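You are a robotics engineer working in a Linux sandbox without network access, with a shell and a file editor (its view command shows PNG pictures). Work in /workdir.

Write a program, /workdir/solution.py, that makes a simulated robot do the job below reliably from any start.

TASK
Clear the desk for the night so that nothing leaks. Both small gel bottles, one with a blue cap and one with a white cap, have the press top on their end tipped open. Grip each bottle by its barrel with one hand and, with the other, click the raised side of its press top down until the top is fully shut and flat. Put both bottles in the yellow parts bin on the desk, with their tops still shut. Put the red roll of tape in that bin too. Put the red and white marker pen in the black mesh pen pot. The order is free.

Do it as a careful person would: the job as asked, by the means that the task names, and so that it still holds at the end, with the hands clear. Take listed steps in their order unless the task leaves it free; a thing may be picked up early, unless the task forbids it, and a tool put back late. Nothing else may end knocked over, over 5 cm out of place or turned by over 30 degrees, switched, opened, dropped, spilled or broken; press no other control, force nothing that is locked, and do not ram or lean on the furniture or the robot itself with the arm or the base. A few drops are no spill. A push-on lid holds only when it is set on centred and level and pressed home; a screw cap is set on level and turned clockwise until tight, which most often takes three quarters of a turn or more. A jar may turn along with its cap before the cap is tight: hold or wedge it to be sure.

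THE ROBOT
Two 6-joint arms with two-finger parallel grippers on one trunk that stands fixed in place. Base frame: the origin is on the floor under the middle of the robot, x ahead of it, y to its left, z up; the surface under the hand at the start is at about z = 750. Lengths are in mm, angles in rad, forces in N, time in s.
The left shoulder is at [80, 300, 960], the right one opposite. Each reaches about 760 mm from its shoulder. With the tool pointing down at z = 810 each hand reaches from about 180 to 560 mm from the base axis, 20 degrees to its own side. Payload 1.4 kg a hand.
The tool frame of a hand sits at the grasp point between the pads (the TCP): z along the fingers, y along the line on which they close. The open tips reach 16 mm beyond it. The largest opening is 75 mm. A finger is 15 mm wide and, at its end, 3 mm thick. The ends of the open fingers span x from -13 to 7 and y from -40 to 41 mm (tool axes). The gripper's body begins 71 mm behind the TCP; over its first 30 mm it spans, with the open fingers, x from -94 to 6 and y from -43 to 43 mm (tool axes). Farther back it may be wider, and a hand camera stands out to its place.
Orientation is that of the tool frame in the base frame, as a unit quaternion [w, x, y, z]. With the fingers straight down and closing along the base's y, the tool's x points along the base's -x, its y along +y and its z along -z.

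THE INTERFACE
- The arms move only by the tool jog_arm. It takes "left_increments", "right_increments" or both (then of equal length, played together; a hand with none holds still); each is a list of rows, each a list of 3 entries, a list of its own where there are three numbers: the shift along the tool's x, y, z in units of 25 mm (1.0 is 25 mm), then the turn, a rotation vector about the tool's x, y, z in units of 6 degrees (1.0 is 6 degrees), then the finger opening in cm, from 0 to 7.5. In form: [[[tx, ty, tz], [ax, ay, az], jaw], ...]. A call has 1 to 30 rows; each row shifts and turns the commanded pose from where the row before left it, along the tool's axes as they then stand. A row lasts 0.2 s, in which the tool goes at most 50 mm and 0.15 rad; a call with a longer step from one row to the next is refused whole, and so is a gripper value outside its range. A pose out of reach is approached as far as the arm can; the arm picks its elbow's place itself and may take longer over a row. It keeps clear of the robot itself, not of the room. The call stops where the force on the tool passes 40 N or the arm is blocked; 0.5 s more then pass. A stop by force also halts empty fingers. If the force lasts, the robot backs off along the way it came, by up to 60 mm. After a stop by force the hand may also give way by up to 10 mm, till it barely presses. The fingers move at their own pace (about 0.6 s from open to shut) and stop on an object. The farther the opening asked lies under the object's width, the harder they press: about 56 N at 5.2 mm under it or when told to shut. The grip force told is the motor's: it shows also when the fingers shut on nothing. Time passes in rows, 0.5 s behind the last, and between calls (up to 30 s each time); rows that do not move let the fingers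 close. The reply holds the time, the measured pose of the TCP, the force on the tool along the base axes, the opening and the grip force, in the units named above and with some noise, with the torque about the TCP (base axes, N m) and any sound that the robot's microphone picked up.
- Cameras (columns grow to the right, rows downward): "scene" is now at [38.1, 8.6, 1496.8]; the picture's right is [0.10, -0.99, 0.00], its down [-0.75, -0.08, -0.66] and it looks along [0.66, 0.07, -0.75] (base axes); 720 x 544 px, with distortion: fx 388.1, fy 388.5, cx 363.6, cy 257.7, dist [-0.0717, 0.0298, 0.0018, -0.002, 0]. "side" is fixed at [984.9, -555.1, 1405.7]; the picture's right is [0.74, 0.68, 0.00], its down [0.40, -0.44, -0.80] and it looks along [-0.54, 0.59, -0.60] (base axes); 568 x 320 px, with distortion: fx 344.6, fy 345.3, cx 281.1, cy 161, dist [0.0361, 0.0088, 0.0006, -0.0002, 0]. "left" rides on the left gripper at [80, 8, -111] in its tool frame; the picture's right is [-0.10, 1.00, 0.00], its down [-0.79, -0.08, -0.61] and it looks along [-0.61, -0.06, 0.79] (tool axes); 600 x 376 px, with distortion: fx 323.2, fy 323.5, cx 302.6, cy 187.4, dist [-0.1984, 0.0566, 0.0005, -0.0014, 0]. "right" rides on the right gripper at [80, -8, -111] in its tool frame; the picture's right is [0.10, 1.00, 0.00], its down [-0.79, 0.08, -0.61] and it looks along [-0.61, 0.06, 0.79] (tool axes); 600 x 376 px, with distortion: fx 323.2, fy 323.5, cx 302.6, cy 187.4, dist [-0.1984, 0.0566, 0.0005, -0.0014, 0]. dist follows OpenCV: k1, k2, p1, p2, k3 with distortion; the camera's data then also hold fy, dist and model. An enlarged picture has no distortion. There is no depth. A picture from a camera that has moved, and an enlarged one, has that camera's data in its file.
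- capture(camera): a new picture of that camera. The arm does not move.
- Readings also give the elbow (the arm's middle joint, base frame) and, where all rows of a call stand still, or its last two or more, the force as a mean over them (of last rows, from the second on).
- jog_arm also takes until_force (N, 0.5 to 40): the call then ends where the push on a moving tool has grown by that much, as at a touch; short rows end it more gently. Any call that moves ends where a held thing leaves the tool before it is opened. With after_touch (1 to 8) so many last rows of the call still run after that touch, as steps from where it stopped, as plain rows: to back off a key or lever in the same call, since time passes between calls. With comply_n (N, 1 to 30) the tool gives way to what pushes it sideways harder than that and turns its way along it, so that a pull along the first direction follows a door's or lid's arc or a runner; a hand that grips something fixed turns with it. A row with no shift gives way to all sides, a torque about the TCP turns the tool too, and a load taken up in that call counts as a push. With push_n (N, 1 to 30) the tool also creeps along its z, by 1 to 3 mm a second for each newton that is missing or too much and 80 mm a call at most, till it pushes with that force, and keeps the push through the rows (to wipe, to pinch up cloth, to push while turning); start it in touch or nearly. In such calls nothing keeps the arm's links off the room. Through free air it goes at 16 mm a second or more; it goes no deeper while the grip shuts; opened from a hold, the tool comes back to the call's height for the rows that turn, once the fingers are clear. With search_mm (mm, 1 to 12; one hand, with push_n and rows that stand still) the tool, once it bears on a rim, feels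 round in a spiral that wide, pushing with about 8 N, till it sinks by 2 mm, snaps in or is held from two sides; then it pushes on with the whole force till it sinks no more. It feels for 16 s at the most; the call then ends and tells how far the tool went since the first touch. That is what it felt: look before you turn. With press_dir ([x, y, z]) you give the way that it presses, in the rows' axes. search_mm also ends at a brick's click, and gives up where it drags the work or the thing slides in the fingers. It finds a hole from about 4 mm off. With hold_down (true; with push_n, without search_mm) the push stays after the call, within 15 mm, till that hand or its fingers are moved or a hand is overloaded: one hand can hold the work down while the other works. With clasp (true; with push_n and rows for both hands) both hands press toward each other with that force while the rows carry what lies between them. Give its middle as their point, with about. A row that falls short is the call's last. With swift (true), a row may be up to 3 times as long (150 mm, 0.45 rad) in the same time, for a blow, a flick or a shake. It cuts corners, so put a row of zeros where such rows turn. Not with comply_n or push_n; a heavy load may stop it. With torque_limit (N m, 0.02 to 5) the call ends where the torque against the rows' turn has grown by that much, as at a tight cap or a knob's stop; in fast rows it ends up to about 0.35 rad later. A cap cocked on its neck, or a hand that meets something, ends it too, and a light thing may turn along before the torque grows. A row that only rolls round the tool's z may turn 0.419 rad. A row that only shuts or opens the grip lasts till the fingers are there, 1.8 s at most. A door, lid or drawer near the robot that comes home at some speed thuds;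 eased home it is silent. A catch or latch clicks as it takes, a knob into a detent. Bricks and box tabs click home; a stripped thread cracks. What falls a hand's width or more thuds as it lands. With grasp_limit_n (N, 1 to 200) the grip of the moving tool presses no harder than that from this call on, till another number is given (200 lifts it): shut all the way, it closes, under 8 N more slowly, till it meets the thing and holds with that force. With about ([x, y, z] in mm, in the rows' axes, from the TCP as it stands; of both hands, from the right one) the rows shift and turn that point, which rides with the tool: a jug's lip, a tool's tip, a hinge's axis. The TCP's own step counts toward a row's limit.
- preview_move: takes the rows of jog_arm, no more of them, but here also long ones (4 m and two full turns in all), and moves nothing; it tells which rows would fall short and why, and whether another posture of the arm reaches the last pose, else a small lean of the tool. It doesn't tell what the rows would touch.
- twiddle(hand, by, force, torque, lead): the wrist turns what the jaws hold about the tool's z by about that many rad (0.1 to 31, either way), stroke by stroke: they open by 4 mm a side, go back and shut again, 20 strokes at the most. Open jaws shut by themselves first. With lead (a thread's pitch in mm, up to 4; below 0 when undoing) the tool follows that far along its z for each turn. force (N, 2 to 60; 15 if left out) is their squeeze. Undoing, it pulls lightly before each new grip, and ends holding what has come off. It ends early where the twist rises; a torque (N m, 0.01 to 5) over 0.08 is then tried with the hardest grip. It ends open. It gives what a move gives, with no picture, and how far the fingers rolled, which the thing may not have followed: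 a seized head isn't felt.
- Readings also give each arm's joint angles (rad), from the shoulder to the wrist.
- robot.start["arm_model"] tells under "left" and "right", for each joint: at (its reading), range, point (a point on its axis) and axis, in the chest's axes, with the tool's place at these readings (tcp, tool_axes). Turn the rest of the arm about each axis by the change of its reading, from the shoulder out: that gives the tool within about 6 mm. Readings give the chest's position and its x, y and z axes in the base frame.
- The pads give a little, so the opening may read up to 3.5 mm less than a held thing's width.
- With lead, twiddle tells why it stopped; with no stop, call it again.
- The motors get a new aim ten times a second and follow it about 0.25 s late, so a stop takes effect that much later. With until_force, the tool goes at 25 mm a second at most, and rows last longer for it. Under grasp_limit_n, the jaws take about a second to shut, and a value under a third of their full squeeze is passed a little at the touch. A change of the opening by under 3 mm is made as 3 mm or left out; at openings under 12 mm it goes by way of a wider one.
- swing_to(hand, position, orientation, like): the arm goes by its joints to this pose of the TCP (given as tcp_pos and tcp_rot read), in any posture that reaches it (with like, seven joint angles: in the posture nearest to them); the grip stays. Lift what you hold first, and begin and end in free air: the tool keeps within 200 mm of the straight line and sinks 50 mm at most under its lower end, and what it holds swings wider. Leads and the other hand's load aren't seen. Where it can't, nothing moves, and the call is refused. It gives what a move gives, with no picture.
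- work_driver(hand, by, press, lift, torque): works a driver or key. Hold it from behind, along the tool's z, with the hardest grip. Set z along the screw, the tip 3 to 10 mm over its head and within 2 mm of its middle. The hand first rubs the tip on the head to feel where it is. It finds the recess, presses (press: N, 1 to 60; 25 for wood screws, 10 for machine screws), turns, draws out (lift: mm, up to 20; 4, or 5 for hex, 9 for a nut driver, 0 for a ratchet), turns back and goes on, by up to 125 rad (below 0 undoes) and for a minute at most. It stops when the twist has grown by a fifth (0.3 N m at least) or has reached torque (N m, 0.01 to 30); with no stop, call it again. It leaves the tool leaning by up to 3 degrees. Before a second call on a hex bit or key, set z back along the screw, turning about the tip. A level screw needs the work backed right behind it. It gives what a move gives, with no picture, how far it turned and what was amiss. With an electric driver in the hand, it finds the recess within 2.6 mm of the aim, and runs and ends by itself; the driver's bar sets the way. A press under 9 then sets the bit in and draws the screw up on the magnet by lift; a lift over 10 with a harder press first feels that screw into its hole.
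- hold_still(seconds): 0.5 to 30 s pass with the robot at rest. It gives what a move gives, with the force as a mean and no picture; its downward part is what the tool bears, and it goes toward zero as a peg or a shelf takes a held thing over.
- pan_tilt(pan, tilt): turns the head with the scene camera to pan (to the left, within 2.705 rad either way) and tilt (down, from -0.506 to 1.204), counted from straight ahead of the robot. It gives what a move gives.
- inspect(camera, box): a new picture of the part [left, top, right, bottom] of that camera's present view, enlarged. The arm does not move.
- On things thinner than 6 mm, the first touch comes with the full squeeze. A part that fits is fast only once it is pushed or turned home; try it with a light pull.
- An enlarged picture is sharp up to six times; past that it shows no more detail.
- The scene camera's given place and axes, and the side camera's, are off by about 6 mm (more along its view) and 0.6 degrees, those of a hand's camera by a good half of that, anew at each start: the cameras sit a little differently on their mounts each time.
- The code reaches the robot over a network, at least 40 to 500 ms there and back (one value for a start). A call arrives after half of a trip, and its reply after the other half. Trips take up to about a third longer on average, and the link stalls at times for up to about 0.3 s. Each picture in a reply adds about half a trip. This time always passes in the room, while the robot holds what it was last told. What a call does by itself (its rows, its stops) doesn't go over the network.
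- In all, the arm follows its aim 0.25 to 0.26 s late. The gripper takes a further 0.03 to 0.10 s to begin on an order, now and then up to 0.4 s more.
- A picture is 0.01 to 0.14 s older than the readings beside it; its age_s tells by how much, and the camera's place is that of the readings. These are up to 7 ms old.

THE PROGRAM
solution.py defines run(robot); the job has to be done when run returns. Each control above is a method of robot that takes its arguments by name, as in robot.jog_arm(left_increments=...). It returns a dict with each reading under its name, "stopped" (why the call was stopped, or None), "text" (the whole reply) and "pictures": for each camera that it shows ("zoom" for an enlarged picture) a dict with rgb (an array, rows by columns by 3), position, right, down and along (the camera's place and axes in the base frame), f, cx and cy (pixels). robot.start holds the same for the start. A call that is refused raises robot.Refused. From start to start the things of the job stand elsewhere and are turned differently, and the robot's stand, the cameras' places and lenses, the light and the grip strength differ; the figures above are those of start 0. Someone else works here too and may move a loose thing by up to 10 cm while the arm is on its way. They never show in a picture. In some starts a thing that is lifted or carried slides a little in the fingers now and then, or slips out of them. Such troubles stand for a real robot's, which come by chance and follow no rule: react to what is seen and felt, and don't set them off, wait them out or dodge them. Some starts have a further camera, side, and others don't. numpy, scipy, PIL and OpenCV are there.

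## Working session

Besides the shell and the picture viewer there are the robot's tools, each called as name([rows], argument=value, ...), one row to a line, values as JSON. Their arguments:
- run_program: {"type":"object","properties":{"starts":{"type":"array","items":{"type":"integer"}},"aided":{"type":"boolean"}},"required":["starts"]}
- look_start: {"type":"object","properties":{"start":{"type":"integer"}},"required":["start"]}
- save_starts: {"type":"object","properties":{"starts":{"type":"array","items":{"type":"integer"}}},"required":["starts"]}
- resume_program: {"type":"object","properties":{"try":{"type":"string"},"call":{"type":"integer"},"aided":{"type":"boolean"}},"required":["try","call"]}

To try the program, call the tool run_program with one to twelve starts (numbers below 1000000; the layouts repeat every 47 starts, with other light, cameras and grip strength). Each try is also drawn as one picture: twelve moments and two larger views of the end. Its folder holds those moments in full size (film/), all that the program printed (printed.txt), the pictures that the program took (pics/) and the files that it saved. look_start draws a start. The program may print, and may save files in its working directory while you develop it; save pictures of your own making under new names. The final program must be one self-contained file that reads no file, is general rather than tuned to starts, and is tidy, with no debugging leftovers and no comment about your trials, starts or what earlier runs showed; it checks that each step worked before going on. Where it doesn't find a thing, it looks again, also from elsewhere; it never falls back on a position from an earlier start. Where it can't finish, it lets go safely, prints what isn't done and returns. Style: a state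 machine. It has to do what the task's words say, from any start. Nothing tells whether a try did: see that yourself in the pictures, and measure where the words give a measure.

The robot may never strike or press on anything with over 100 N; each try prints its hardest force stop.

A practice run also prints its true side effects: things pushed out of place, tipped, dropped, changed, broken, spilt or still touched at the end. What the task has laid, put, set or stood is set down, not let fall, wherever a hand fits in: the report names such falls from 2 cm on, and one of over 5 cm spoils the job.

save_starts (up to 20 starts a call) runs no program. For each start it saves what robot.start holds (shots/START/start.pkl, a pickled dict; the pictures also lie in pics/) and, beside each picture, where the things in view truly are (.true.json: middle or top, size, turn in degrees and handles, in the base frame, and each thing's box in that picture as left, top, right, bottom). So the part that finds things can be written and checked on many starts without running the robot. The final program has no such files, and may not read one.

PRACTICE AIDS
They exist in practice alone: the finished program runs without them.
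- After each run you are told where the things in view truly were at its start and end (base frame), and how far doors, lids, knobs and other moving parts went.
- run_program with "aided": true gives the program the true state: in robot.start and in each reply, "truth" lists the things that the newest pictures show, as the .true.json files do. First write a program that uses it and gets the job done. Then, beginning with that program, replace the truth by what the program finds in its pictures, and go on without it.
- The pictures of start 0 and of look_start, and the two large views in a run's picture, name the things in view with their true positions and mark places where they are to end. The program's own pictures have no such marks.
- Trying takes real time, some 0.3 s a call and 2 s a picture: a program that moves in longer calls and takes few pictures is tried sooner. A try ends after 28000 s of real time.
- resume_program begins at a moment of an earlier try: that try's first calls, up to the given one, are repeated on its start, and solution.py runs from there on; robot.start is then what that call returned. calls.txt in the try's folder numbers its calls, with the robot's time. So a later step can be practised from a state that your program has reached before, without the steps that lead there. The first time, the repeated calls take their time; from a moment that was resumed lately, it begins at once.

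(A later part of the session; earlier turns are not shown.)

```bash
cd /workdir; cat src/h_run.py
```

```text
# ------------------------------------------------------------ state machine

HEAD = {"pan": 0.15, "tilt": 0.95}
DESK_QUARTERS = np.array([[450, -170, DESK], [450, 220, DESK], [680, -160, DESK], [680, 200, DESK]])
SURE_OF_LABELS = 0.22
MOST_LOOKS, MOST_SEARCHES, MOST_TROUBLES, MOST_STEPS = 5, 3, 16, 60


class Job:
    """The states of the job; each does one step, checks it and returns the next state."""

    def __init__(self, robot):
        self.robot, self.world = robot, World(robot)
        self.arms, self.things = list(self.world.arms.values()), list(self.world.things.values())
        self.planner = Planner(self.world)
        self.strategy = Strategy(self.world, self.planner)
        self.plan = self.scene = None
        self.first_views = {}
        self.steps = self.dead_ends = self.gripped_width = 0

    # ---- seeing

    def picture(self, camera, points=None):
        """A view from a camera, enlarged round the points if they are given."""
        if points is None:
            return self.world.view(self.robot.capture(camera=camera)["pictures"][camera], camera)
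        whole = self.scene if camera == "scene" else self.world.hand_view(self.world.arms[camera])
        pixels = np.clip(whole.project(points), 0, whole.size)
        half = whole.size * np.clip((np.ptp(pixels, axis=0) / whole.size).max(), 1 / 6, 1) / 2
        middle = np.clip((pixels.min(0) + pixels.max(0)) / 2, half, whole.size - half)
        box = np.r_[middle - half, middle + half].astype(int).tolist()
        return self.world.view(self.robot.inspect(camera=camera, box=box)["pictures"]["zoom"], camera)

    def close_up(self, camera, thing, margin):
        margin += 100 * (thing.kind == "bin")
        return self.picture(camera, thing.pose[:3, 3] + block(*[(-margin, margin)] * 2, (-45, 60)))

    def overview(self):
        return self.picture("scene", block((190, 860), (-450, 450), (DESK, DESK + 60)))

    def all_in_place(self, view, wanted=None):
        """Learn from a view; the head takes a closer look at whatever is missed, or wanted and hidden."""
        self.world.observe(view)
        if view.camera in self.world.arms:
            self.world.arms[view.camera].upsets += self.world.agreement() < 0
        unseen = {thing: thing.missed for thing in self.world.on_desk()
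                  if thing.false_alarms < 2 and (thing.missed or (thing is wanted and not thing.seen))}
        for thing, missed in unseen.items():
            self.world.observe(self.close_up("scene", thing, 150))
            thing.doubted |= thing.missed or (thing is wanted and missed and not thing.seen)
        return not any(thing.doubted for thing in self.things)

    def trace(self, thing):
        """Find a thing again that seems to have moved."""
        before = thing.pose
        view = self.close_up("scene", thing, 160)
        self.world.observe(view)
        if self.world.find(view, thing, before[:3, 3], 135):
            if thing.is_container and not thing.touched:
                thing.home = thing.pose @ inverse(before) @ thing.home
        elif not thing.seen:
            self.world.lose(thing)
        if thing.pose is not None:
            thing.false_alarms = (thing.false_alarms + 1) * (displacement(before, thing.pose)[0] < 8)

    def find_missing(self, view, centre, radius):
        for thing in sorted(self.missing(), key=lambda thing: -WIDTH[thing.kind]):
            if self.world.find(view, thing, centre, radius) and thing.home is None:
                thing.home = thing.pose

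    def missing(self):
        return [thing for thing in self.things if thing.pose is None and not thing.inside]

    def unread(self):
        return [bottle for bottle in self.strategy.bottles if bottle in self.world.standing() and not bottle.tip
                and not self.strategy.stowed(bottle) and bottle.readings < 5 and bottle.certainty() < SURE_OF_LABELS]

    # ---- moving

    def travel(self, arm, pose):
        arm.follow(self.planner.path(arm, arm.joints_for(pose)))

    def park(self, arm):
        if arm.load:
            arm.follow(self.planner.path(arm, self.planner.aside(arm)))
        elif arm.miss(park_pose(arm)) > 40:
            self.travel(arm, park_pose(arm))

    def look_from(self, arm, point, wish=lambda cameras, q: 80 * cameras[:, 2, 2]):
        """Take the open hand to where its camera sees a point, from above unless wish says otherwise."""
        q = self.planner.viewpoint(arm, point, wish)
        arm.jaw = WIDEST_JAW
        arm.follow(self.planner.path(arm, q))

    def look_round(self, arm, postures):
        """Take the hand to where it sees several things, in a posture unlike the given ones."""
        places = np.array([thing.pose[:3, 3] for thing in self.world.on_desk()] + [[*MIDDLE, DESK]])
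        weights = np.exp(-np.linalg.norm(places - shoulder(arm.side), axis=1) / 150)

        def wish(cameras, q):
            x, y, z = np.moveaxis(carry(inverse(cameras), places), -1, 0)
            framed = (np.abs(x) < 0.7 * z) & (y > -0.45 * z) & (y < -0.02 * z)
            sameness = sum(np.exp(-(((q - other) / 0.8) ** 2).sum(1) / 2) for other in postures)
            return 60 * sameness - 25 * np.minimum((framed * 350 / np.maximum(z, 300)).sum(1), 3.5)

        self.look_from(arm, np.average(places, 0, weights), wish)

    def nearest_arms(self, point):
        return sorted(self.arms, key=lambda arm: np.linalg.norm(shoulder(arm.side) - point))

    def check_hold(self):
        arm, hold, thing = self.plan.arm, self.plan.hold, self.plan.thing
        if not hold.least < arm.width < hold.most:
            raise Trouble(f"the {arm.side} hand does not hold the {thing.name}")
        if thing.held and thing.hold is BY_BARREL and arm.width < min(self.gripped_width - 1.0, 2 * CAP_RADIUS + 0.4):
            thing.hold, thing.grip = BY_CAP, thing.grip @ frame(-23 * UP)
            raise Trouble(f"the {thing.name} slid in the {arm.side} hand")

    # ---- states: getting to know the desk

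    def survey(self):
        self.first_views = {arm: self.world.view(self.robot.start["pictures"][arm.side], arm.side) for arm in self.arms}
        self.robot.pan_tilt(**HEAD)
        self.scene = self.picture("scene")
        for arm in self.arms:
            arm.relax()
            arm.follow(arm.joints_for(np.array([shifted(arm.pose, 35 * UP), park_pose(arm)])))
        self.find_missing(self.overview(), *WORK_AREA)
        return self.calibrate

    def calibrate(self):
        """Let a hand look at the things from several sides, until they show how its joints are off."""
        arm = next(arm for arm in self.arms if arm.to_calibrate)
        if arm.calibrations:
            self.world.forget(arm)
        arm.calibrations += 1
        postures, agreed = [arm.first_read], 0
        while agreed < 2 and len(postures) <= MOST_LOOKS:
            self.look_round(arm, postures)
            postures.append(arm.q)
            view = self.picture(arm.side)
            self.world.observe(view, fingers=True)
            agreed += self.world.agreement() > 1
            if self.world.agreement() < 0:
                self.world.forget(arm)
                agreed = 0
            self.find_missing(view, *WORK_AREA)
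        arm.upsets = 0
        if arm in self.first_views:
            self.world.observe(self.first_views.pop(arm), fingers=True)
        self.park(arm)
        return self.calibrate if arm.other.to_calibrate else self.review

    def review(self):
        """With both hands out of the way, see whether all is still where it is thought to be."""
        for arm in self.arms:
            self.park(arm)
        view = self.overview()
        self.all_in_place(view)
        for thing in self.things:
            if thing.doubted and thing in self.world.standing():
                self.trace(thing)
            thing.doubted = thing.touched = False
        if not any(thing.handled for thing in self.things):
            self.world.settle(view)
        return self.choose

    def search(self):
        """Look for missing things with the head, then with the hands from over the bin and the desk."""
        for thing in self.missing():
            thing.searches += 1
        for place in DESK_QUARTERS:
            if self.missing():
                view = self.picture("scene", place + block((-150, 150), (-220, 220), (0, 90)))
                self.world.observe(view)
                self.find_missing(view, place, 240)
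        boxes = [thing for thing in self.world.standing() if thing.is_container]
        for box, place in [*((box, box.pose[:3, 3]) for box in boxes), *((None, place) for place in DESK_QUARTERS)]:
            if self.missing():
                arm = self.nearest_arms(place)[0]
                self.look_from(arm, place)
                view = self.picture(arm.side)
                self.world.observe(view)
                self.find_missing(view, place, 280)
                for thing in self.missing():
                    if box and box is self.strategy.goal(thing) and self.world.glimpse(view, thing, box):
                        thing.inside = box
                self.park(arm)
        return self.review

    def read_labels(self):
        """Look at a bottle from the side; its back label marks the raised side of the top."""
        bottle = self.unread()[0]
        bottle.readings += 1
        if bottle.readings == 1:
            return self.choose if self.all_in_place(self.close_up("scene", bottle, 40)) else self.review
        barrel = bottle.pose[:3, 3] + np.outer([-25, 0], UP)
        arm = self.nearest_arms(barrel[1])[bottle.readings == 4]

        def wish(cameras, q):
            way = unit(cameras[:, :3, 3] - barrel[1])
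            hidden = np.mean([self.world.hidden(bottle, np.tile(point, (len(q), 1)), way) for point in barrel], 0)
            again = sum(np.exp(4 * (way @ other - 1)) for other in bottle.read_from)
            return 200 * hidden + 60 * again - 90 * np.abs(way @ bottle.pose[:3, 1]) + 60 * way[:, 2]

        self.look_from(arm, barrel[1], wish)
        view = self.close_up(arm.side, bottle, 60)
        bottle.read_from.append(unit(view.pose[:3, 3] - barrel[1]))
        self.all_in_place(view, bottle)
        return self.review

    # ---- states: choosing

    def choose(self):
        self.plan = None
        self.steps += 1
        if self.steps > MOST_STEPS or not self.strategy.left_to_do():
            return self.finish
        if not any(arm.load for arm in self.arms):
            if any(arm.to_calibrate for arm in self.arms):
                return self.calibrate
            if any(thing.searches < MOST_SEARCHES for thing in self.missing()):
                return self.search
            if self.unread():
                return self.read_labels
        self.plan = self.strategy.next_plan()
        if self.plan:
            self.dead_ends = 0
            return self.transport if self.plan.thing.held else self.approach
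        self.dead_ends += 1
        self.strategy.loosen()
        return self.choose if self.dead_ends < 3 else self.finish

    # ---- states: taking hold

    def approach(self):
        """Bring the hand close, and correct the grip by what its camera sees."""
        plan, thing, arm = self.plan, self.plan.thing, self.plan.arm
        planned = thing.pose
        arm.jaw = plan.hold.open
        self.travel(arm, plan.before)
        if not self.all_in_place(self.picture(arm.side), thing):
            return self.review
        shift, turn = displacement(planned, thing.pose)
        if shift > 15 or turn > (0.4 if plan.hold in (BY_FACES, BY_BARREL) else np.inf if thing.is_round else 0.2):
            return self.review
        change = frame(thing.pose[:3, 3] - planned[:3, 3]) if thing.is_round else thing.pose @ inverse(planned)
        self.plan = plan._replace(take=change @ plan.take, before=change @ plan.before)
        return self.grip

    def grip(self):
        plan, thing, arm = self.plan, self.plan.thing, self.plan.arm
        arm.glide(plan.before)
        arm.glide(shifted(plan.take, 26 * unit(plan.before[:3, 3] - plan.take[:3, 3])), 2.0)
        thing.touched, thing.false_alarms = True, 0
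        thing.failed_grips.append((arm, plan.hold))
        self.world.put(thing, thing.pose, 2.0, 0.02)
        if arm.glide(plan.take, 1.8, 10, free=False) > 8:
            self.world.doubt_arm(arm, 3 * ARM_DRIFT)
            raise Trouble(f"the {arm.side} hand did not get to the {thing.name}")
        arm.fingers(0, plan.hold.squeeze)
        if arm.width < plan.hold.least:
            thing.missed_at.append(thing.pose[:3, 3])
        self.check_hold()
        thing.missed_at, thing.failed_grips, self.gripped_width = [], [], arm.width
        if isinstance(plan, Station):
            return self.press
        thing.handled += 1
        if isinstance(plan, Slide):
            return self.slide
        arm.load, thing.held, thing.inside = thing, True, None
        thing.hold, thing.grip = plan.hold, inverse(arm.pose) @ thing.pose
        thing.grip[1, 3] = (inverse(plan.take) @ thing.pose)[1, 3]
        arm.glide(shifted(arm.pose, 28 * UP), stride=16, free=False)
        return self.transport

    # ---- states: carrying and sliding

    def transport(self):
        """Carry the thing to above its spot, and correct the spot by what the hand's camera sees."""
        plan, thing, arm, container = self.plan, self.plan.thing, self.plan.arm, self.plan.spot.container
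        self.check_hold()
        self.travel(arm, plan.above)
        self.check_hold()
        planned = container and container.pose
        if not self.all_in_place(self.picture(arm.side), container):
            return self.review
        rest = container.pose @ inverse(planned) @ plan.rest if container else plan.rest
        put = rest @ inverse(thing.grip)
        self.plan = plan._replace(rest=rest, put=put, above=put @ inverse(plan.put) @ plan.above)
        return self.set_down if self.planner.fits(self.plan) else self.choose

    def set_down(self):
        plan, thing, arm, container = self.plan, self.plan.thing, self.plan.arm, self.plan.spot.container
        if container:
            container.touched = True
        arm.glide(plan.above, 2.5)
        arm.glide(shifted(plan.put, 14 * unit(plan.above[:3, 3] - plan.put[:3, 3])), 2.5)
        self.check_hold()
        arm.glide(shifted(plan.put, -1.5 * UP), 4.0, 9, free=False)
        rest = arm.pose @ thing.grip
        arm.fingers(plan.hold.free)
        arm.load = None
        self.world.set_down(thing, rest, container)
        arm.glide(shifted(arm.pose, 24 * unit(plan.above[:3, 3] - plan.put[:3, 3])), stride=13, free=False)
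        arm.glide(plan.above, stride=40)
        return self.confirm

    def confirm(self):
        """See that the thing has stayed where it was put."""
        thing, container = self.plan.thing, self.plan.spot.container

        def shows(view):
            self.world.observe(view)
            return thing.seen or bool(container and self.world.glimpse(view, thing, container))

        if not shows(self.picture(self.plan.arm.side)):
            self.park(self.plan.arm)
            if not shows(self.close_up("scene", thing, 100)):
                self.world.lose(thing)
        return self.review

    def slide(self):
        plan, thing, arm = self.plan, self.plan.thing, self.plan.arm
        grip = inverse(plan.hand[0]) @ plan.track[0]
        try:
            arm.follow(arm.line(plan.hand[1:], 12))
            arm.glide(plan.hand[-1], 4.0, free=False)
            self.check_hold()
        finally:
            pose = arm.pose @ grip
            self.world.put(thing, resting(thing.kind, yaw_of(pose), pose[:3, 3]), 8.0, 0.08)
            thing.stops.append(thing.pose)
        arm.relax()
        arm.fingers(plan.hold.free)
        arm.glide(shifted(arm.pose, plan.before[:3, 3] - plan.take[:3, 3]), stride=16, free=False)
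        return self.review

    # ---- states: shutting a bottle

    def press(self):
        """One hand holds the barrel; the other clicks the top."""
        plan, bottle, holder, presser = self.plan, self.plan.thing, self.plan.arm, self.plan.arm.other
        across = unit(holder.pose[:3, 1] * [1, 1, 0])
        centred = shifted(bottle.pose, across * (across @ (holder.pose[:3, 3] - bottle.pose[:3, 3])))
        self.world.put(bottle, centred, 2.0, 0.02)

        def over(height, lever=PRESS_LEVERS[0]):
            stand = frame(bottle.pose[:3, 3], centred[:3, :3])
            return shifted(self.planner.press_pose(stand, plan.turn, lever), height * UP)

        presser.jaw = 0.0
        self.travel(presser, over(45))
        for lever in PRESS_LEVERS:
            presser.glide(over(26))
            if presser.jaw:
                presser.fingers(0)
            self.world.observe(self.close_up(presser.side, bottle, 50))
            presser.glide(over(15, lever), 2.5)
            self.check_hold()
            bottle.shut = presser.press(over(0, lever))
            if bottle.shut:
                return self.let_go
        bottle.votes, bottle.readings = 0 * bottle.votes, 1
        bottle.failed_at.append((holder, bottle.pose[:3, 3]))
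        self.let_go()
        raise Trouble(f"the top of the {bottle.name} did not click")

    def let_go(self):
        holder, presser = self.plan.arm, self.plan.arm.other
        presser.glide(shifted(presser.pose, 40 * UP), stride=21, free=False)
        self.park(presser)
        holder.fingers(self.plan.hold.free)
        holder.glide(self.plan.before, stride=16, free=False)
        return self.review

    # ---- states: trouble and the end

    def back_off(self):
        """Open each hand that carries nothing, and take both away from what they are near."""
        for arm in sorted(self.arms, key=lambda arm: -arm.pose[2, 3]):
            thing = arm.load
            if thing and not thing.hold.least < arm.width < thing.hold.most:
                arm.load = None
                self.world.lose(thing)
            if arm.pose[2, 3] < DESK + 160:
                arm.relax()
                if not arm.load:
                    arm.fingers(max(arm.jaw, arm.width + 16))
            for _ in range(3):
                if arm.balls(arm.q, arm.width)[:, 2].min() < DESK + 135:
                    arm.glide(self.planner.escape(arm), stride=16, free=False)
            self.park(arm)

    def recover(self):
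        """Start over from what is seen."""
        self.back_off()
        if self.plan:
            self.plan.arm.upsets += 1
            self.plan.thing.doubted = not self.plan.thing.inside
        self.plan = None
        return self.review if self.scene else self.survey

    def finish(self):
        """Set down what is still held, clear the hands, and tell what is not done."""
        with suppress(Trouble, self.robot.Refused):
            self.back_off()
            for arm in [arm for arm in self.arms if arm.load]:
                anywhere = OnDesk(self.world, lambda poses: 0.1 * distance_from(MIDDLE, poses))
                self.plan = self.planner.move(arm, arm.load, arm.load.hold, anywhere, 3)
                self.travel(arm, self.plan.above)
                self.set_down()
                self.park(arm)
        for task in self.strategy.left_to_do():
            print("not done:", task)


def run(robot):
    job = Job(robot)
    state, troubles = job.survey, 0
    while state:
        try:
            state = state()
        except (Trouble, robot.Refused) as trouble:
            print("trouble:", trouble)
            troubles += 1
            state = job.recover if troubles < MOST_TROUBLES else job.finish
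```

```bash
cd /workdir; cat src/e_world.py
```

```text
# -------------------------------------------------------------- world model

ARM_SLOTS = {"left": slice(0, 15), "right": slice(15, 30)}
SCENE_SLOT = slice(30, 36)
ERRORS = SCENE_SLOT.stop
ARM_DOUBT = np.array([0.014, 0.016, 0.022, 0.04, 0.04, 0.055, 1.5, 1.5, 2.0])
ARM_DRIFT = np.array([0.0007, 0.001, 0.0015, 0.002, 0.002, 0.003, 0.3, 0.3, 0.4])
MOUNT_DOUBT = np.array([2.5, 2.5, 4.0, 0.008, 0.006, 0.006])
MODEL_DOUBT = {"bottle": 0.6, "tape": 0.6, "marker": 0.7, "pot": 1.2, "bin": 2.0}
WIDTH = {"bottle": 23.0, "tape": 62.0, "marker": 60.0, "pot": 80.0, "bin": 160.0}
SWEEP_STEP = {"bottle": 3.0, "tape": 4.0, "marker": 4.0, "pot": 3.5, "bin": 8.0}
EDGE_ROOM = {"bottle": 12.0, "tape": 20.0, "marker": 35.0, "pot": 25.0, "bin": 40.0}
SURPRISE = 25.0
CLEARLY = 0.6
MOST_PRESSES = 4
YAWS = np.radians(np.arange(0, 360, 10))
DESK_SAMPLES = block(np.arange(380, 760, 12), np.arange(-60, 330, 12), [DESK])
WORK_AREA = np.array([650.0, 0.0, DESK]), 490.0


def resting(kind, yaw, place, tip=0, ground=DESK):
    """Pose(s) at rest; a bottle lies on its back where tip is -1, and on its front where it is 1."""
    height = ground + np.where(tip, LYING_HEIGHT, REST_HEIGHT[kind])
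    return frame(place * np.array([1, 1, 0]) + np.multiply.outer(height, UP),
                 spin("z", yaw) @ spin("x", np.multiply(tip, np.pi / 2)))


def tip_of(kind, pose):
    return int(np.sign(pose[2, 1])) if kind == "bottle" and pose[2, 2] < 0.7 else 0


class Thing:
    """One of the things that the task names."""

    def __init__(self, name, slot):
        self.name, self.kind, self.slot = name, name.split()[-1], slot
        self.pose = self.home = self.inside = self.hold = self.grip = None
        self.held = self.seen = self.missed = self.doubted = self.touched = self.shut = False
        self.votes = np.zeros(len(YAWS))
        self.missed_at, self.failed_grips, self.failed_at, self.read_from, self.stops = [], [], [], [], []
        self.handled = self.readings = self.searches = self.false_alarms = 0

    @property
    def tip(self):
        return tip_of(self.kind, self.pose)

    @property
    def is_container(self):
        return self.kind in MOUTHS

    @property
    def to_press(self):
        """Whether it is a bottle whose top is open and has not yet resisted too often."""
        return self.kind == "bottle" and not self.shut and len(self.failed_at) < MOST_PRESSES

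    @property
    def is_flat(self):
        return self.kind in ("tape", "marker") or bool(self.tip)

    @property
    def is_round(self):
        """Whether its outline stays the same when it is turned on the desk."""
        return self.kind not in ("marker", "bin") and not self.tip

    def parts_at(self, pose):
        """The parts by whose outlines it is known; a lying bottle also shows one of its labels."""
        upper = {-1: ["front label"], 0: [], 1: ["back label"]}[tip_of(self.kind, pose)]
        return [(LABELS[colour][0], colour) for colour in upper] + OUTLINES[self.name]

    def postures(self):
        """The ways in which it may rest; a bottle that was found before may have fallen over since."""
        postures = [resting(self.kind, YAWS if self.kind in ("marker", "bin") else np.zeros(1), 0)]
        if self.kind == "bottle" and self.home is not None:
            postures += [resting(self.kind, YAWS, 0, tip) for tip in (-1, 1)]
        return np.concatenate(postures)

    def misses(self, pose):
        """How often a hand has found nothing at about this pose."""
        return sum(np.linalg.norm(pose[:3, 3] - place) < 20 for place in self.missed_at)

    def vote(self, votes):
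        """Add evidence on how a bottle is turned, and turn its pose to where most of it points."""
        self.votes = self.votes + votes
        best = self.votes.argmax()
        self.votes = np.roll(self.votes, -best)
        self.pose = self.pose @ frame(rotation=spin("z", YAWS[best]))

    def certainty(self, apart=1.0):
        """By how much a bottle's turn leads all turns that differ from it by over that angle."""
        return self.votes[0] - self.votes[np.abs(wrap(YAWS)) > apart].max()


class World:
    """Where the things are and how far off the arms' and cameras' readings are, in one Kalman filter."""

    def __init__(self, robot):
        self.errors = np.zeros(ERRORS)
        self.arms = {side: Arm(robot, side, self.errors[slot]) for side, slot in ARM_SLOTS.items()}
        self.arms["left"].other, self.arms["right"].other = self.arms["right"], self.arms["left"]
        self.things = {name: Thing(name, slice(ERRORS + 3 * i, ERRORS + 3 * i + 3)) for i, name in enumerate(OUTLINES)}
        doubt = [ARM_DOUBT, MOUNT_DOUBT] * 2 + [2 * MOUNT_DOUBT, np.ones(3 * len(OUTLINES))]
        self.covariance = np.diag(np.concatenate(doubt) ** 2)
        self.clutter = np.full(MAP_CELLS, ROOMY + 60)
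        self.inland = np.zeros(MAP_CELLS)
        self.wood_tints = defaultdict(lambda: np.tile(WOOD_TINT, (15, 1)))
        self.rng = np.random.default_rng(0)

    def standing(self):
        return [thing for thing in self.things.values() if thing.pose is not None and not thing.held]

    def on_desk(self):
        return [thing for thing in self.standing() if not thing.inside]

    def put(self, thing, pose, doubt, turn_doubt):
        """Give a thing a new pose, taking along what lies in it, and trust it by so much less."""
        for other in self.things.values():
            if other.inside is thing and other.pose is not None and thing.pose is not None:
                self.put(other, pose @ inverse(thing.pose) @ other.pose, doubt, turn_doubt)
        thing.pose = pose
        self.covariance[thing.slot, thing.slot] += np.diag([doubt, doubt, turn_doubt]) ** 2

    def set_down(self, thing, pose, container):
        """Note that a thing was let go at this pose."""
        thing.held, thing.inside = False, container
        if not (container and container.kind == "pot"):
            ground = CONTAINER_FLOOR if container else DESK
            pose = resting(thing.kind, yaw_of(pose), pose[:3, 3], tip_of(thing.kind, pose), ground)
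        self.put(thing, pose, 8.0 if container else 3.0, 0.05)

    @staticmethod
    def lose(thing):
        thing.pose = thing.inside = None
        thing.held, thing.searches = False, 0

    def doubt_arm(self, arm, doubt):
        slot = ARM_SLOTS[arm.side]
        self.covariance[slot, slot][:9, :9] += np.diag(doubt ** 2)

    def forget(self, arm):
        """Give up what is known of an arm's errors, and trust the places of the things less."""
        slot = ARM_SLOTS[arm.side]
        self.errors[slot] = self.covariance[slot] = self.covariance[:, slot] = 0
        self.covariance[slot, slot] = np.diag(np.r_[ARM_DOUBT, MOUNT_DOUBT] ** 2)
        for thing in self.standing():
            self.put(thing, thing.pose, 4.0, 0.02)

    def agreement(self):
        """How many more things on the desk the last view has shown than missed."""
        return sum(int(thing.seen) - int(thing.missed) for thing in self.on_desk())

    # ---- the desk

    def settle(self, view):
        """Note where the things belong, and what is clutter round them.

        The desk surely spans the ground between the things and the start of the hand that is nearest to them.
        """
        if not self.standing():
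            return
        for thing in self.standing():
            thing.home = thing.pose
        feet = np.vstack([moved_balls(thing.pose, BALLS[thing.kind]) for thing in self.standing()])
        starts = [tool_pose(arm.side, arm.first_read) for arm in self.arms.values()]
        start = min(starts, key=lambda pose: distance_from(feet.mean(0), pose))
        feet = np.vstack([feet[:, :3], start[:3, 3] + discs((80, 0))])
        spanned = np.zeros(MAP_CELLS, np.uint8)
        cv2.fillConvexPoly(spanned, cv2.convexHull(np.stack(map_cells(feet)[::-1], 1).astype(np.int32)), 1)
        self.inland = map_distance(spanned) - map_distance(1 - spanned)
        rest = view.without([carry(thing.pose, 1.15 * corners_of(thing.kind)) for thing in self.standing()])
        pixels = view.project(map_points())
        odd = (rest.shows(pixels) & (view.sample(view.colours["wood"], pixels) < 0.3)).astype(np.uint8)
        self.clutter = map_distance(1 - cv2.morphologyEx(odd, cv2.MORPH_OPEN, np.ones((3, 3))))

    def off_desk(self, kind, poses):
        return barrier(EDGE_ROOM[kind] - self.inland[map_cells(poses[..., :3, 3])], 5)

    # ---- cameras

    def camera_pose(self, view, errors):
        if view.camera == "scene":
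            return view.read @ nudged(np.eye(4), errors[SCENE_SLOT])
        arm, errors = self.arms[view.camera], errors[ARM_SLOTS[view.camera]]
        true, read = tool_pose(arm.side, np.array([view.joints + errors[:6], view.joints]))
        return shifted(true, arm.base_shift(errors)) @ inverse(read) @ view.read @ nudged(np.eye(4), errors[9:])

    def prepare(self, view):
        """Place the view's camera as well as is known, and find how it depends on the errors."""
        view.pose = self.camera_pose(view, self.errors)
        view.slopes = np.zeros((6, len(self.covariance)))
        for i in range(ERRORS)[ARM_SLOTS.get(view.camera, SCENE_SLOT)]:
            nearby = self.camera_pose(view, self.errors + 1e-5 * np.eye(ERRORS)[i])
            view.slopes[:, i] = twist_between(view.pose, nearby) / 1e-5

    def view(self, picture, camera):
        """Make a view of a new picture, with the robot and its loads masked."""
        view = View(picture, camera, self.arms[camera].read if camera in self.arms else None)
        self.prepare(view)
        for side, arm in self.arms.items():
            grow = 2.0 if side == camera else 9.0
            for sign in (1, -1):
                for profile in zip(FINGER_PROFILE, FINGER_PROFILE[1:]):
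                    view.cover(carry(arm.pose, finger(sign, arm.width, profile, grow)))
            view.cover(carry(arm.pose, block((4, -94), (-70, 70), (-48, -100))))
            if side != camera:
                for *centre, radius in arm.balls(arm.q, arm.width):
                    view.cover(centre + discs((radius + grow, 0), count=10) @ view.pose[:3, :3].T)
            if arm.load:
                view.cover(carry(arm.pose @ arm.load.grip, corners_of(arm.load.kind)))
        self.wood_tints[camera] = np.vstack([self.wood_tints[camera], view.wood_tints(DESK_SAMPLES)])
        view.sort_colours(np.median(self.wood_tints[camera], 0))
        return view

    def hand_view(self, arm):
        """The lens of a hand's camera at the place where the hand is now."""
        view = copy.copy(arm.lens)
        view.joints, view.read = arm.read, tool_pose(arm.side, arm.read) @ arm.mount
        view.pose = self.camera_pose(view, self.errors)
        return view

    def apparent(self, view, point, slot=None):
        """How the pose at which something at a point shows depends on the filter's state."""
        shift, turn = view.slopes[:3], view.slopes[3:]
        slopes = -np.vstack([shift + np.cross(turn.T, point - view.pose[:3, 3]).T, turn])
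        if slot:
            slopes[[0, 1, 5], slot] = np.eye(3)
        return slopes

    def hidden(self, thing, points, ways):
        """Whether other things stand in the way, looking from each of a thing's points."""
        rays = points[:, None] + ways[:, None] * np.arange(6, 400, 5)[:, None]
        balls = np.c_[rays.reshape(-1, 3), np.zeros(rays[..., 0].size)]
        hidden = np.zeros(len(points), bool)
        for other in self.standing():
            if other is not thing:
                hidden |= distance_to(PRISMS[other.kind], other.pose, balls).reshape(len(points), -1).min(1) < 2
        return hidden

    def in_sight(self, view, thing):
        """A test of which of a thing's points are hidden neither by the robot nor by other things."""
        return lambda points, pixels: (view.shows(pixels) & (view.depth(points) > 40)
                                       & ~self.hidden(thing, points, unit(view.pose[:3, 3] - points)))

    # ---- measuring

    def align(self, view):
        """Search for the change of the filter's state that lays all outlines together onto a view."""
        values, vectors = np.linalg.eigh(self.covariance)
        spread, outlines, drifts = vectors * np.sqrt(np.maximum(values, 0)), [], []
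        for thing in self.standing():
            spots, normals, colours = outline(view, thing.parts_at(thing.pose), thing.pose, 20)
            points, step = carry(thing.pose, spots), SWEEP_STEP[thing.kind]
            keep = ((np.abs(view.project(points) / view.size - 0.5) < 0.6).all(1) & (view.depth(points) > 50)
                    & ~self.hidden(thing, points, unit(view.pose[:3, 3] - points)))
            if keep.mean() > 0.25:
                twists = (self.apparent(view, thing.pose[:3, 3], thing.slot) @ spread).T[:, None]
                moves = twists[..., :3] + np.cross(twists[..., 3:], points[keep] - thing.pose[:3, 3])
                outlines.append((points[keep], moves, step * normals[keep] @ view.pose[:3, :2].T, colours[keep]))
                drift = view.project(points[keep] + moves / 100) - view.project(points[keep])
                drifts.append(100 * drift.reshape(len(spread), -1) / view.scale(points[0]) / step / keep.sum() ** 0.5)
        if max((np.linalg.norm(drift) for drift in drifts), default=0) < 0.8:
            return np.zeros(len(spread))
        ways = np.linalg.svd(np.hstack(drifts), full_matrices=False)[0][:, :8]

        def cost(x):
            amounts = 1.4 * ndtri(x)
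            total = 0.015 * (amounts ** 2).sum(1)
            for points, moves, across, colours in outlines:
                tried = points + np.tensordot(amounts @ ways.T, moves, 1)
                total -= sum(outline_score(view, tried, band * across, colours) for band in (0.8, 2.5)) / 2
            return total
        return spread @ ways @ (1.4 * ndtri(search(cost, [(0.001, 0.999)] * ways.shape[1], self.rng, 3000, 11, 8)[0][0]))

    def measure(self, view, thing, expected, start, covariance):
        """Fit a thing's outline; the fit also gets its slopes and the doubt in the model."""
        slopes = self.apparent(view, expected[:3, 3], thing.slot)
        ray = expected[:3, 3] - view.pose[:3, 3]
        doubt = np.diag(np.repeat([MODEL_DOUBT[thing.kind], 0.025], 3) ** 2)
        doubt[:3, :3] += (0.015 + 2.5 / WIDTH[thing.kind] / view.scale(expected[:3, 3])) ** 2 * np.outer(ray, ray)
        leeway = slopes @ covariance @ slopes.T + 2 * doubt
        fit = Fit(view, thing.parts_at(expected), expected, start, leeway, self.in_sight(view, thing),
                  SWEEP_STEP[thing.kind] + 2)
        if fit.quality > 0:
            if thing.kind != "bin":
                axis = expected[:3, 0 if thing.kind == "marker" else 2]
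                doubt[3:, 3:] += 100 * np.outer(axis, axis)
            fit.slopes, fit.noise = slopes, fit.noise + doubt
        return fit

    def measure_fingers(self, view):
        """Fit the outline of a hand's own fingertips, which tells how its camera is mounted."""
        arm = self.arms[view.camera]
        pose = arm.pose_at(view.joints + arm.offsets)
        slopes = self.apparent(view, pose[:3, 3])
        slopes[:, ARM_SLOTS[arm.side]][:, :9] = 0
        doubt = np.diag(np.repeat([0.6, 0.03], 3) ** 2)
        bare = copy.copy(view)
        bare.open = np.ones_like(view.open)
        parts = [(finger(sign, arm.width, ends), "dark") for sign in (1, -1) for ends in zip(FINGER_ENDS, FINGER_ENDS[1:])]
        fit = Fit(bare, parts, pose, pose, slopes @ self.covariance @ slopes.T + doubt / 4,
                  lambda points, pixels: carry(inverse(pose), points)[:, 2] > FINGER_ENDS[-1][0] + 4, 6.0)
        if fit.quality > 0:
            fit.slopes, fit.noise = slopes, fit.noise + doubt
        return fit

    def weigh(self, fits):
        """The correction that the fits ask for and the covariance after it, leaving out those that disagree."""
        fits = dict(fits)
        while fits:
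            slopes = np.vstack([fit.slopes for fit in fits.values()])
            twists = np.concatenate([fit.twist for fit in fits.values()])
            weight = np.linalg.inv(slopes @ self.covariance @ slopes.T + block_diag(*[fit.noise for fit in fits.values()]))
            pull = weight @ twists
            blocks = [slice(i, i + 6) for i in range(0, len(pull), 6)]
            surprise = [pull[i] @ np.linalg.solve(weight[i, i], pull[i]) for i in blocks]
            if max(surprise) < SURPRISE:
                spread = self.covariance @ slopes.T
                return fits, spread @ pull, self.covariance - spread @ weight @ spread.T
            del fits[list(fits)[int(np.argmax(surprise))]]
        return fits, np.zeros(len(self.covariance)), self.covariance

    def correct(self, view, correction, covariance):
        self.errors += correction[:ERRORS]
        self.covariance = (covariance + covariance.T) / 2
        for thing in self.standing():
            x, y, yaw = correction[thing.slot]
            thing.pose = nudged(thing.pose, np.array([x, y, 0, 0, 0, 0 if thing.is_round else yaw]))
        self.prepare(view)

    def observe(self, view, fingers=False):
        """Update all that a view shows; each thing is marked as seen, missed or neither."""
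        if view.camera in self.arms:
            self.doubt_arm(self.arms[view.camera], ARM_DRIFT)
        self.prepare(view)
        own = {"fingers": self.measure_fingers(view)} if fingers else {}
        correction, fits, used = self.align(view), {}, {}
        for _ in range(2):
            for thing in self.standing():
                if thing not in used:
                    start = nudged(thing.pose, self.apparent(view, thing.pose[:3, 3], thing.slot) @ correction)
                    fits[thing] = self.measure(view, thing, thing.pose, start, self.covariance)
            used, correction, covariance = self.weigh({key: fit for key, fit in {**own, **fits}.items() if fit.matches})
        self.correct(view, correction, covariance)
        for thing in self.things.values():
            thing.seen = thing in used
            thing.missed = thing in fits and not thing.seen and fits[thing].telling
            if thing.seen and thing.kind == "bottle" and not thing.tip:
                thing.vote(self.read_labels(view, thing, thing.pose))
        return fits, used

    def read_labels(self, view, bottle, pose):
        return label_votes(view, pose @ frame(rotation=spin("z", YAWS)), self.in_sight(view, bottle))

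    def find(self, view, thing, centre, radius):
        """Search a view for a thing whose place is in doubt; tells whether it is there."""
        covariance = self.covariance.copy()
        covariance[thing.slot, thing.slot] += np.diag([8.0, 8.0, 0.2]) ** 2
        best, best_merit = None, 0.0
        self.prepare(view)
        view = view.without([carry(other.pose, points) for other in self.standing() for points, _ in
                             other.parts_at(other.pose) if other is not thing and not other.is_container])
        for score, pose in sweep(view, thing.parts_at, thing.postures(), centre, radius, SWEEP_STEP[thing.kind])[:6]:
            if thing.misses(pose) > 1 and thing.searches < 2 and not thing.is_container:
                continue
            fit = self.measure(view, thing, pose, pose, covariance)
            if fit.quality > CLEARLY and fit.share > 0.5:
                merit = score + fit.quality
                if thing.kind == "bottle":
                    merit += 2 * self.read_labels(view, thing, fit.pose).max()
                if merit > best_merit:
                    best, best_merit = (pose, fit), merit
        if best is None:
            return False
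        self.put(thing, best[0], 30.0, 0.3)
        self.correct(view, *self.weigh({thing: best[1]})[1:])
        thing.votes, thing.readings = np.zeros(len(YAWS)), 0
        container = self.things["bin"]
        if not thing.is_container and container.pose is not None and (
                np.abs((inverse(container.pose) @ thing.pose)[:2, 3]) < MOUTHS["bin"].max(0)[:2]).all():
            self.set_down(thing, thing.pose, container)
        return True

    @staticmethod
    def glimpse(view, thing, container):
        """Whether a patch of the thing's colour shows in the mouth of a container."""
        outside = view.without([carry(container.pose, MOUTHS[container.kind])])
        pixels = ((view.open - outside.open) * view.colours[OUTLINES[thing.name][0][1]] > 0.6).sum()
        return pixels > 80 * view.scale(container.pose[:3, 3]) ** 2
```

```bash
cd /workdir; cat src/b_arm.py; cat dev/dry.py; cat dev/fake.py; cat dev/snap.py
```

```text
# --------------------------------------------------------------- arm motion

WIDEST_JAW = 75.0
TRAIL = np.array([0.003, 0.013, 0.004, 0.004, 0.0045, 0.003])
DEAD_BAND, BLOCKED = 0.0015, 18.0
STIFFNESS = np.array([80.0, 80.0, 80.0, 10.0, 10.0, 10.0]) * 1000
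MOST_UPSETS = MOST_CALIBRATIONS = 3
PRESS_STEP, PRESS_FORCE, MOST_PRESS_FORCE, PRESS_SPREAD = 2.5, 5.0, 9.0, 16.0


class Arm:
    """One arm, steered in true joint angles: the readings plus their estimated errors.

    Each joint trails its aim by its friction, so the aim leads by a trail that is learnt for each direction.
    """

    def __init__(self, robot, side, errors):
        self.robot, self.side, self.errors = robot, side, errors
        self.other = self.load = None
        self.jaw = WIDEST_JAW
        self.clicks, self.calibrations, self.upsets = 0, 0, MOST_UPSETS
        self.note(robot.start)
        self.aim = self.first_read = self.read
        self.trail = np.array([TRAIL, -TRAIL])
        self.lens = View(robot.start["pictures"][side], side)
        self.mount = inverse(self.pose) @ self.lens.read

    # ---- where it is

    def note(self, reply):
        self.read = np.delete(np.array(reply[self.side + "_joint angles"], float), 2)
        self.width, self.force = reply[self.side + "_grip_width"], reply[self.side + "_force"]

    def base_shift(self, errors):
        """The shift that goes with the joints' errors, as the tool's place is read about right at the start."""
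        true, read = tool_pose(self.side, np.array([self.first_read + errors[:6], self.first_read]))
        return read[:3, 3] - true[:3, 3] + errors[6:9]

    @property
    def offsets(self):
        return self.errors[:6]

    @property
    def q(self):
        return self.read + self.offsets

    @property
    def pose(self):
        return self.pose_at(self.q)

    def pose_at(self, q):
        return shifted(tool_pose(self.side, q), self.base_shift(self.errors))

    def joints_for(self, pose):
        return joints_for(self.side, shifted(pose, -self.base_shift(self.errors)))

    def balls(self, q, jaw):
        return arm_balls(self.side, q, jaw) + [*self.base_shift(self.errors), 0]

    def room(self, q):
        return joint_room(q - self.offsets)

    @property
    def to_calibrate(self):
        return self.upsets >= MOST_UPSETS and self.calibrations < MOST_CALIBRATIONS

    def miss(self, goal):
        span = twist_between(self.pose, goal)
        return max(np.linalg.norm(span[:3]), 80 * np.linalg.norm(span[3:]))

    # ---- calls to the robot

    def call(self, control, **arguments):
        """Call the robot and take its readings; returns why the arm fell short, if it did."""
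        reply = control(**arguments)
        self.note(reply)
        self.other.note(reply)
        self.clicks += "click" in reply["text"]
        return reply["stopped"] or ("out of reach" if "out of reach" in reply["text"] else None)

    def swing(self, aim):
        pose = tool_pose(self.side, aim)
        x, y, z, w = Rotation.from_matrix(pose[:3, :3]).as_quat().tolist()
        stop = self.call(self.robot.swing_to, hand=self.side, position=pose[:3, 3].tolist(),
                         orientation=[w, x, y, z], like=np.insert(aim, 2, 0).tolist())
        self.aim = aim
        return stop

    def relax(self):
        """Aim at where the arm is, so that it pushes on nothing and rows start from a known pose."""
        self.aim = np.clip(self.read, *JOINT_STOPS.T)
        with suppress(self.robot.Refused):
            self.swing(self.aim)

    def check(self, stop):
        if stop:
            self.relax()
            self.trail = np.array([TRAIL, -TRAIL])
            raise Trouble(f"the {self.side} arm was stopped: {stop}")

    def rows(self, aims):
        """jog_arm rows through the aims."""
        rows = []
        for last, aim in zip([self.aim, *aims], aims):
            for count in range(1, 200):
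                poses = tool_pose(self.side, np.linspace(last, aim, count + 1))
                moves = inverse(poses[:-1]) @ poses[1:]
                shifts, turns = moves[:, :3, 3], Rotation.from_matrix(moves[:, :3, :3]).as_rotvec()
                if np.linalg.norm(shifts, axis=1).max() < 48 and np.linalg.norm(turns, axis=1).max() < 0.145:
                    break
            rows += [[(shift / 25).tolist(), (np.degrees(turn) / 6).tolist(), self.jaw / 10]
                     for shift, turn in zip(shifts, turns)]
        return rows

    def jog(self, aims):
        rows = self.rows(aims)
        for i in range(0, len(rows), 30):
            self.check(self.call(self.robot.jog_arm, **{self.side + "_increments": rows[i:i + 30]}))
        self.aim = aims[-1]

    def fingers(self, opening, squeeze=200.0):
        """Open or shut the fingers; a call that ends early is repeated."""
        self.jaw = min(opening, WIDEST_JAW)
        rows = {self.side + "_increments": self.rows([self.aim] * 2)}
        for _ in range(3):
            if not self.call(self.robot.jog_arm, grasp_limit_n=squeeze, **rows):
                break

    # ---- moves

    def drag(self, q):
        """The shoulder's friction grows with the reach."""
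        reach = np.linalg.norm(tool_pose(self.side, q)[:2, 3] - shoulder(self.side)[:2])
        return np.array([1, 0.5 + reach / 750, 1, 1, 1, 1])

    def lead(self, path):
        """Aims that make the joints follow a path."""
        aims, aim, last = [], self.aim, self.q
        for q in path:
            moving = np.abs(q - last) > DEAD_BAND
            aim = np.where(moving, q - self.offsets + np.where(q > last, *self.trail) * self.drag(q), aim)
            last = np.where(moving, q, last)
            aims.append(np.clip(aim, *JOINT_STOPS.T))
        return aims

    def step(self, q, free=True):
        """A short, exact move; in free air it also shows how far the joints trail."""
        need, aim = q - self.q, self.lead([q])[0]
        try:
            self.check(self.swing(aim))
        except self.robot.Refused:
            self.jog([aim])
        lag = (self.aim - self.read) / self.drag(q)
        for trail, way in zip(self.trail, (1, -1)):
            trail += 0.5 * free * (way * need > DEAD_BAND) * (way * np.clip(way * lag, -TRAIL, 3 * TRAIL) - trail)

    def follow(self, path):
        """A long move along a joint path."""
        self.jog(self.lead(path))
        self.step(path[-1], free=False)

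    def line(self, goals, stride):
        """Joint path of straight moves of the tool through one pose or several."""
        poses = [self.pose]
        for goal in np.reshape(goals, (-1, 4, 4)):
            start = poses[-1]
            span = twist_between(start, goal)
            count = 1 + int(max(np.linalg.norm(span[:3]), 300 * np.linalg.norm(span[3:])) / stride)
            poses += [nudged(start, span * (i + 1) / count) for i in range(count)]
        return self.joints_for(np.array(poses[1:]))

    def glide(self, goal, within=np.inf, stride=30.0, free=True):
        """Go straight to a pose in steps and close in on it, but only once where the hand may touch something."""
        for q in self.line(goal, stride):
            self.step(q, free)
            self.check(self.miss(self.pose_at(q)) > BLOCKED and "something is in its way")
        for _ in range(3 if free else 1):
            if self.miss(goal) > within:
                self.step(self.joints_for(goal), free)
        return self.miss(goal)

    def bend(self, q):
        """By how much the aim must lead postures for the tool to push down with one newton."""
        here, there = (tool_pose(self.side, q[..., None, :] + step * np.eye(6))[..., 2, 3] for step in (0, 1e-5))
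        return (here - there) / 1e-5 / STIFFNESS

    def press(self, goal):
        """Lower the tool onto a pose and push on, harder and harder; tells whether something clicked.

        The height by which the tool stays behind becomes a load on the joints that pushes straight down.
        Where that is not enough, the fingers part, so that the lower one pushes with the joints' friction behind it.
        """
        clicks, level, aside, force = self.clicks, self.pose[2, 3], np.zeros(2), 0.0
        with suppress(self.robot.Refused):
            while self.clicks == clicks and force < MOST_PRESS_FORCE and self.pose[2, 3] > goal[2, 3] - 10:
                here = self.pose[:3, 3]
                level = min(level, here[2]) - PRESS_STEP - max(here[2] - level, 0) / 4
                aside = np.clip(aside + 0.3 * (goal[:2, 3] - here[:2]), -4, 4)
                q = self.joints_for(frame([*(goal[:2, 3] + aside), here[2] - PRESS_STEP], goal[:3, :3]))
                bend = self.bend(q)
                force = (here[2] - level - PRESS_STEP) / (bend ** 2 @ STIFFNESS)
                need = q - self.q + force * bend
                trail = np.where(need > 0, *self.trail) * self.drag(q) * np.tanh(np.abs(need) / DEAD_BAND)
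                if self.swing(np.clip(q - self.offsets + trail + force * bend, *JOINT_STOPS.T)):
                    break
        if self.clicks == clicks and self.pose[2, 3] > goal[2, 3] - 10:
            self.fingers(PRESS_SPREAD)
        clicked = self.clicks > clicks
        self.relax()
        return clicked
# strategy dry run: plans are taken as done. V=1: trace the planner's calls
exec(open('/workdir/dev/fake.py').read())
if os.environ.get('V'):
    for name in ('move','slide','station'):
        def wr(f,name=name):
            def g(s,arm,thing,*a,**k):
                t=time.time(); p=f(s,arm,thing,*a,**k); ign=k.get('ignore',a[1] if name=='slide' and len(a)>1 else ())
                print('     %s %s %s %s ign %s: %.0f  %.1fs'%(name,arm.side,thing.name,type(a[1]).__name__ if name=='move' else '',[x.name[:2] for x in ign],p.cost,time.time()-t),flush=True); return p
            return g
        setattr(Planner,name,wr(getattr(Planner,name)))
for n in map(int,sys.argv[1:]):
    w,P=setup(n); S=Strategy(w,P); t0=time.time(); log=[]; dead=0
    while S.left_to_do() and len(log)<25:
        p=S.next_plan()
        if not p:
            log.append('DEAD'); dead+=1; S.loosen()
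            if dead>2: break
            continue
        t=p.thing; tag=t.name[:2]+p.arm.side[0].upper()
        if isinstance(p,Station): t.shut=True; log.append('%s!%.0f'%(tag,p.cost))
        elif isinstance(p,Slide): t.handled+=1; log.append('%s~%.0f(%.0f)'%(tag,p.cost,displacement(t.home,p.track[-1])[0])); w.put(t,p.track[-1],1,.1); t.stops.append(t.pose)
        else: t.handled+=1; w.set_down(t,p.rest,p.spot.container); log.append('%s%s%.0f'%(tag,('>' if t.inside else '.')+'a'*(p.hold is ACROSS)+'c'*(p.hold is BY_CAP),p.cost))
        if os.environ.get('V'): print(log[-1],t.pose[:2,3],flush=True)
    print(n,' '.join(log),S.left_to_do() or '','%.0fs'%(time.time()-t0),flush=True)
exec(open('/workdir/dev/lib.py').read())
from common import truth,start
class R: pass
PARKQ={s:joints_for(s,frame([380,400*SIDE[s],1060],pointing(rad(15)*SIDE[s],rad(35)))) for s in SIDE}
def true_pose(t,kind): return frame(t['centre'][:2]+[DESK+REST_HEIGHT[kind]],spin('z',rad(t['yaw'])))
def setup(n):
    r=R(); r.start=start(n); w=World(r); tr=truth(n)
    for k,t in w.things.items(): t.pose=true_pose(tr[TRUE[k]],t.kind); t.home=t.pose
    w.settle(w.view(r.start['pictures']['scene'],'scene'))
    for s,a in w.arms.items(): a.read=PARKQ[s]
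    return w,Planner(w)
def reachable(side):
    def wish(pose):
        d=shoulder(side)[:2]-pose[:,:2,3]; D=np.linalg.norm(d,axis=1); psi=np.arccos(np.clip((-pose[:,:2,1]*d).sum(1)/D,-1,1))
        return 1.5*np.maximum(D-np.interp(psi,[.5,1.05,1.5],[660,620,585]),0)
    return wish
# snap.py run call build : replay a try up to a call and keep the job's state in dev/snaps/<run>_<call>.pkl
import sys,pickle,io,os; sys.path.insert(0,'/workdir/dev')
from replay import *
def dump(ns,job):
    class P(pickle.Pickler):
        def persistent_id(s,o):
            if isinstance(o,type) and ns.get(o.__name__) is o and o.__name__ not in('defaultdict',): return 'C'+o.__name__
            if type(o).__name__=='_Rec': return 'R'
            if type(o).__name__=='function' and '<' in o.__qualname__: return 'N'
            if type(o).__name__=='Hold': return 'H'+o.name+'%g'%o.open
    f=io.BytesIO(); P(f).dump(job); return f.getvalue()
d=sys.argv[1]; calls=sorted(map(int,sys.argv[2].split(',')))
os.makedirs('dev/snaps',exist_ok=True)
def pre(ns):
    J=ns['Job']
    for name in 'review choose approach grip transport set_down slide press let_go confirm read_labels search recover'.split():
        def w(f,name=name):
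            def g(self):
                if self.robot.n in calls:
                    open('dev/snaps/%s_%d.pkl'%(os.path.basename(d),self.robot.n),'wb').write(pickle.dumps((name,dump(ns,self)))); print('saved',self.robot.n,name); calls.remove(self.robot.n)
                    if not calls: raise End('done')
                return f(self)
            g.__name__=name; return g
        setattr(J,name,w(getattr(J,name)))
replay(d,src=sys.argv[3],pre=pre)
```

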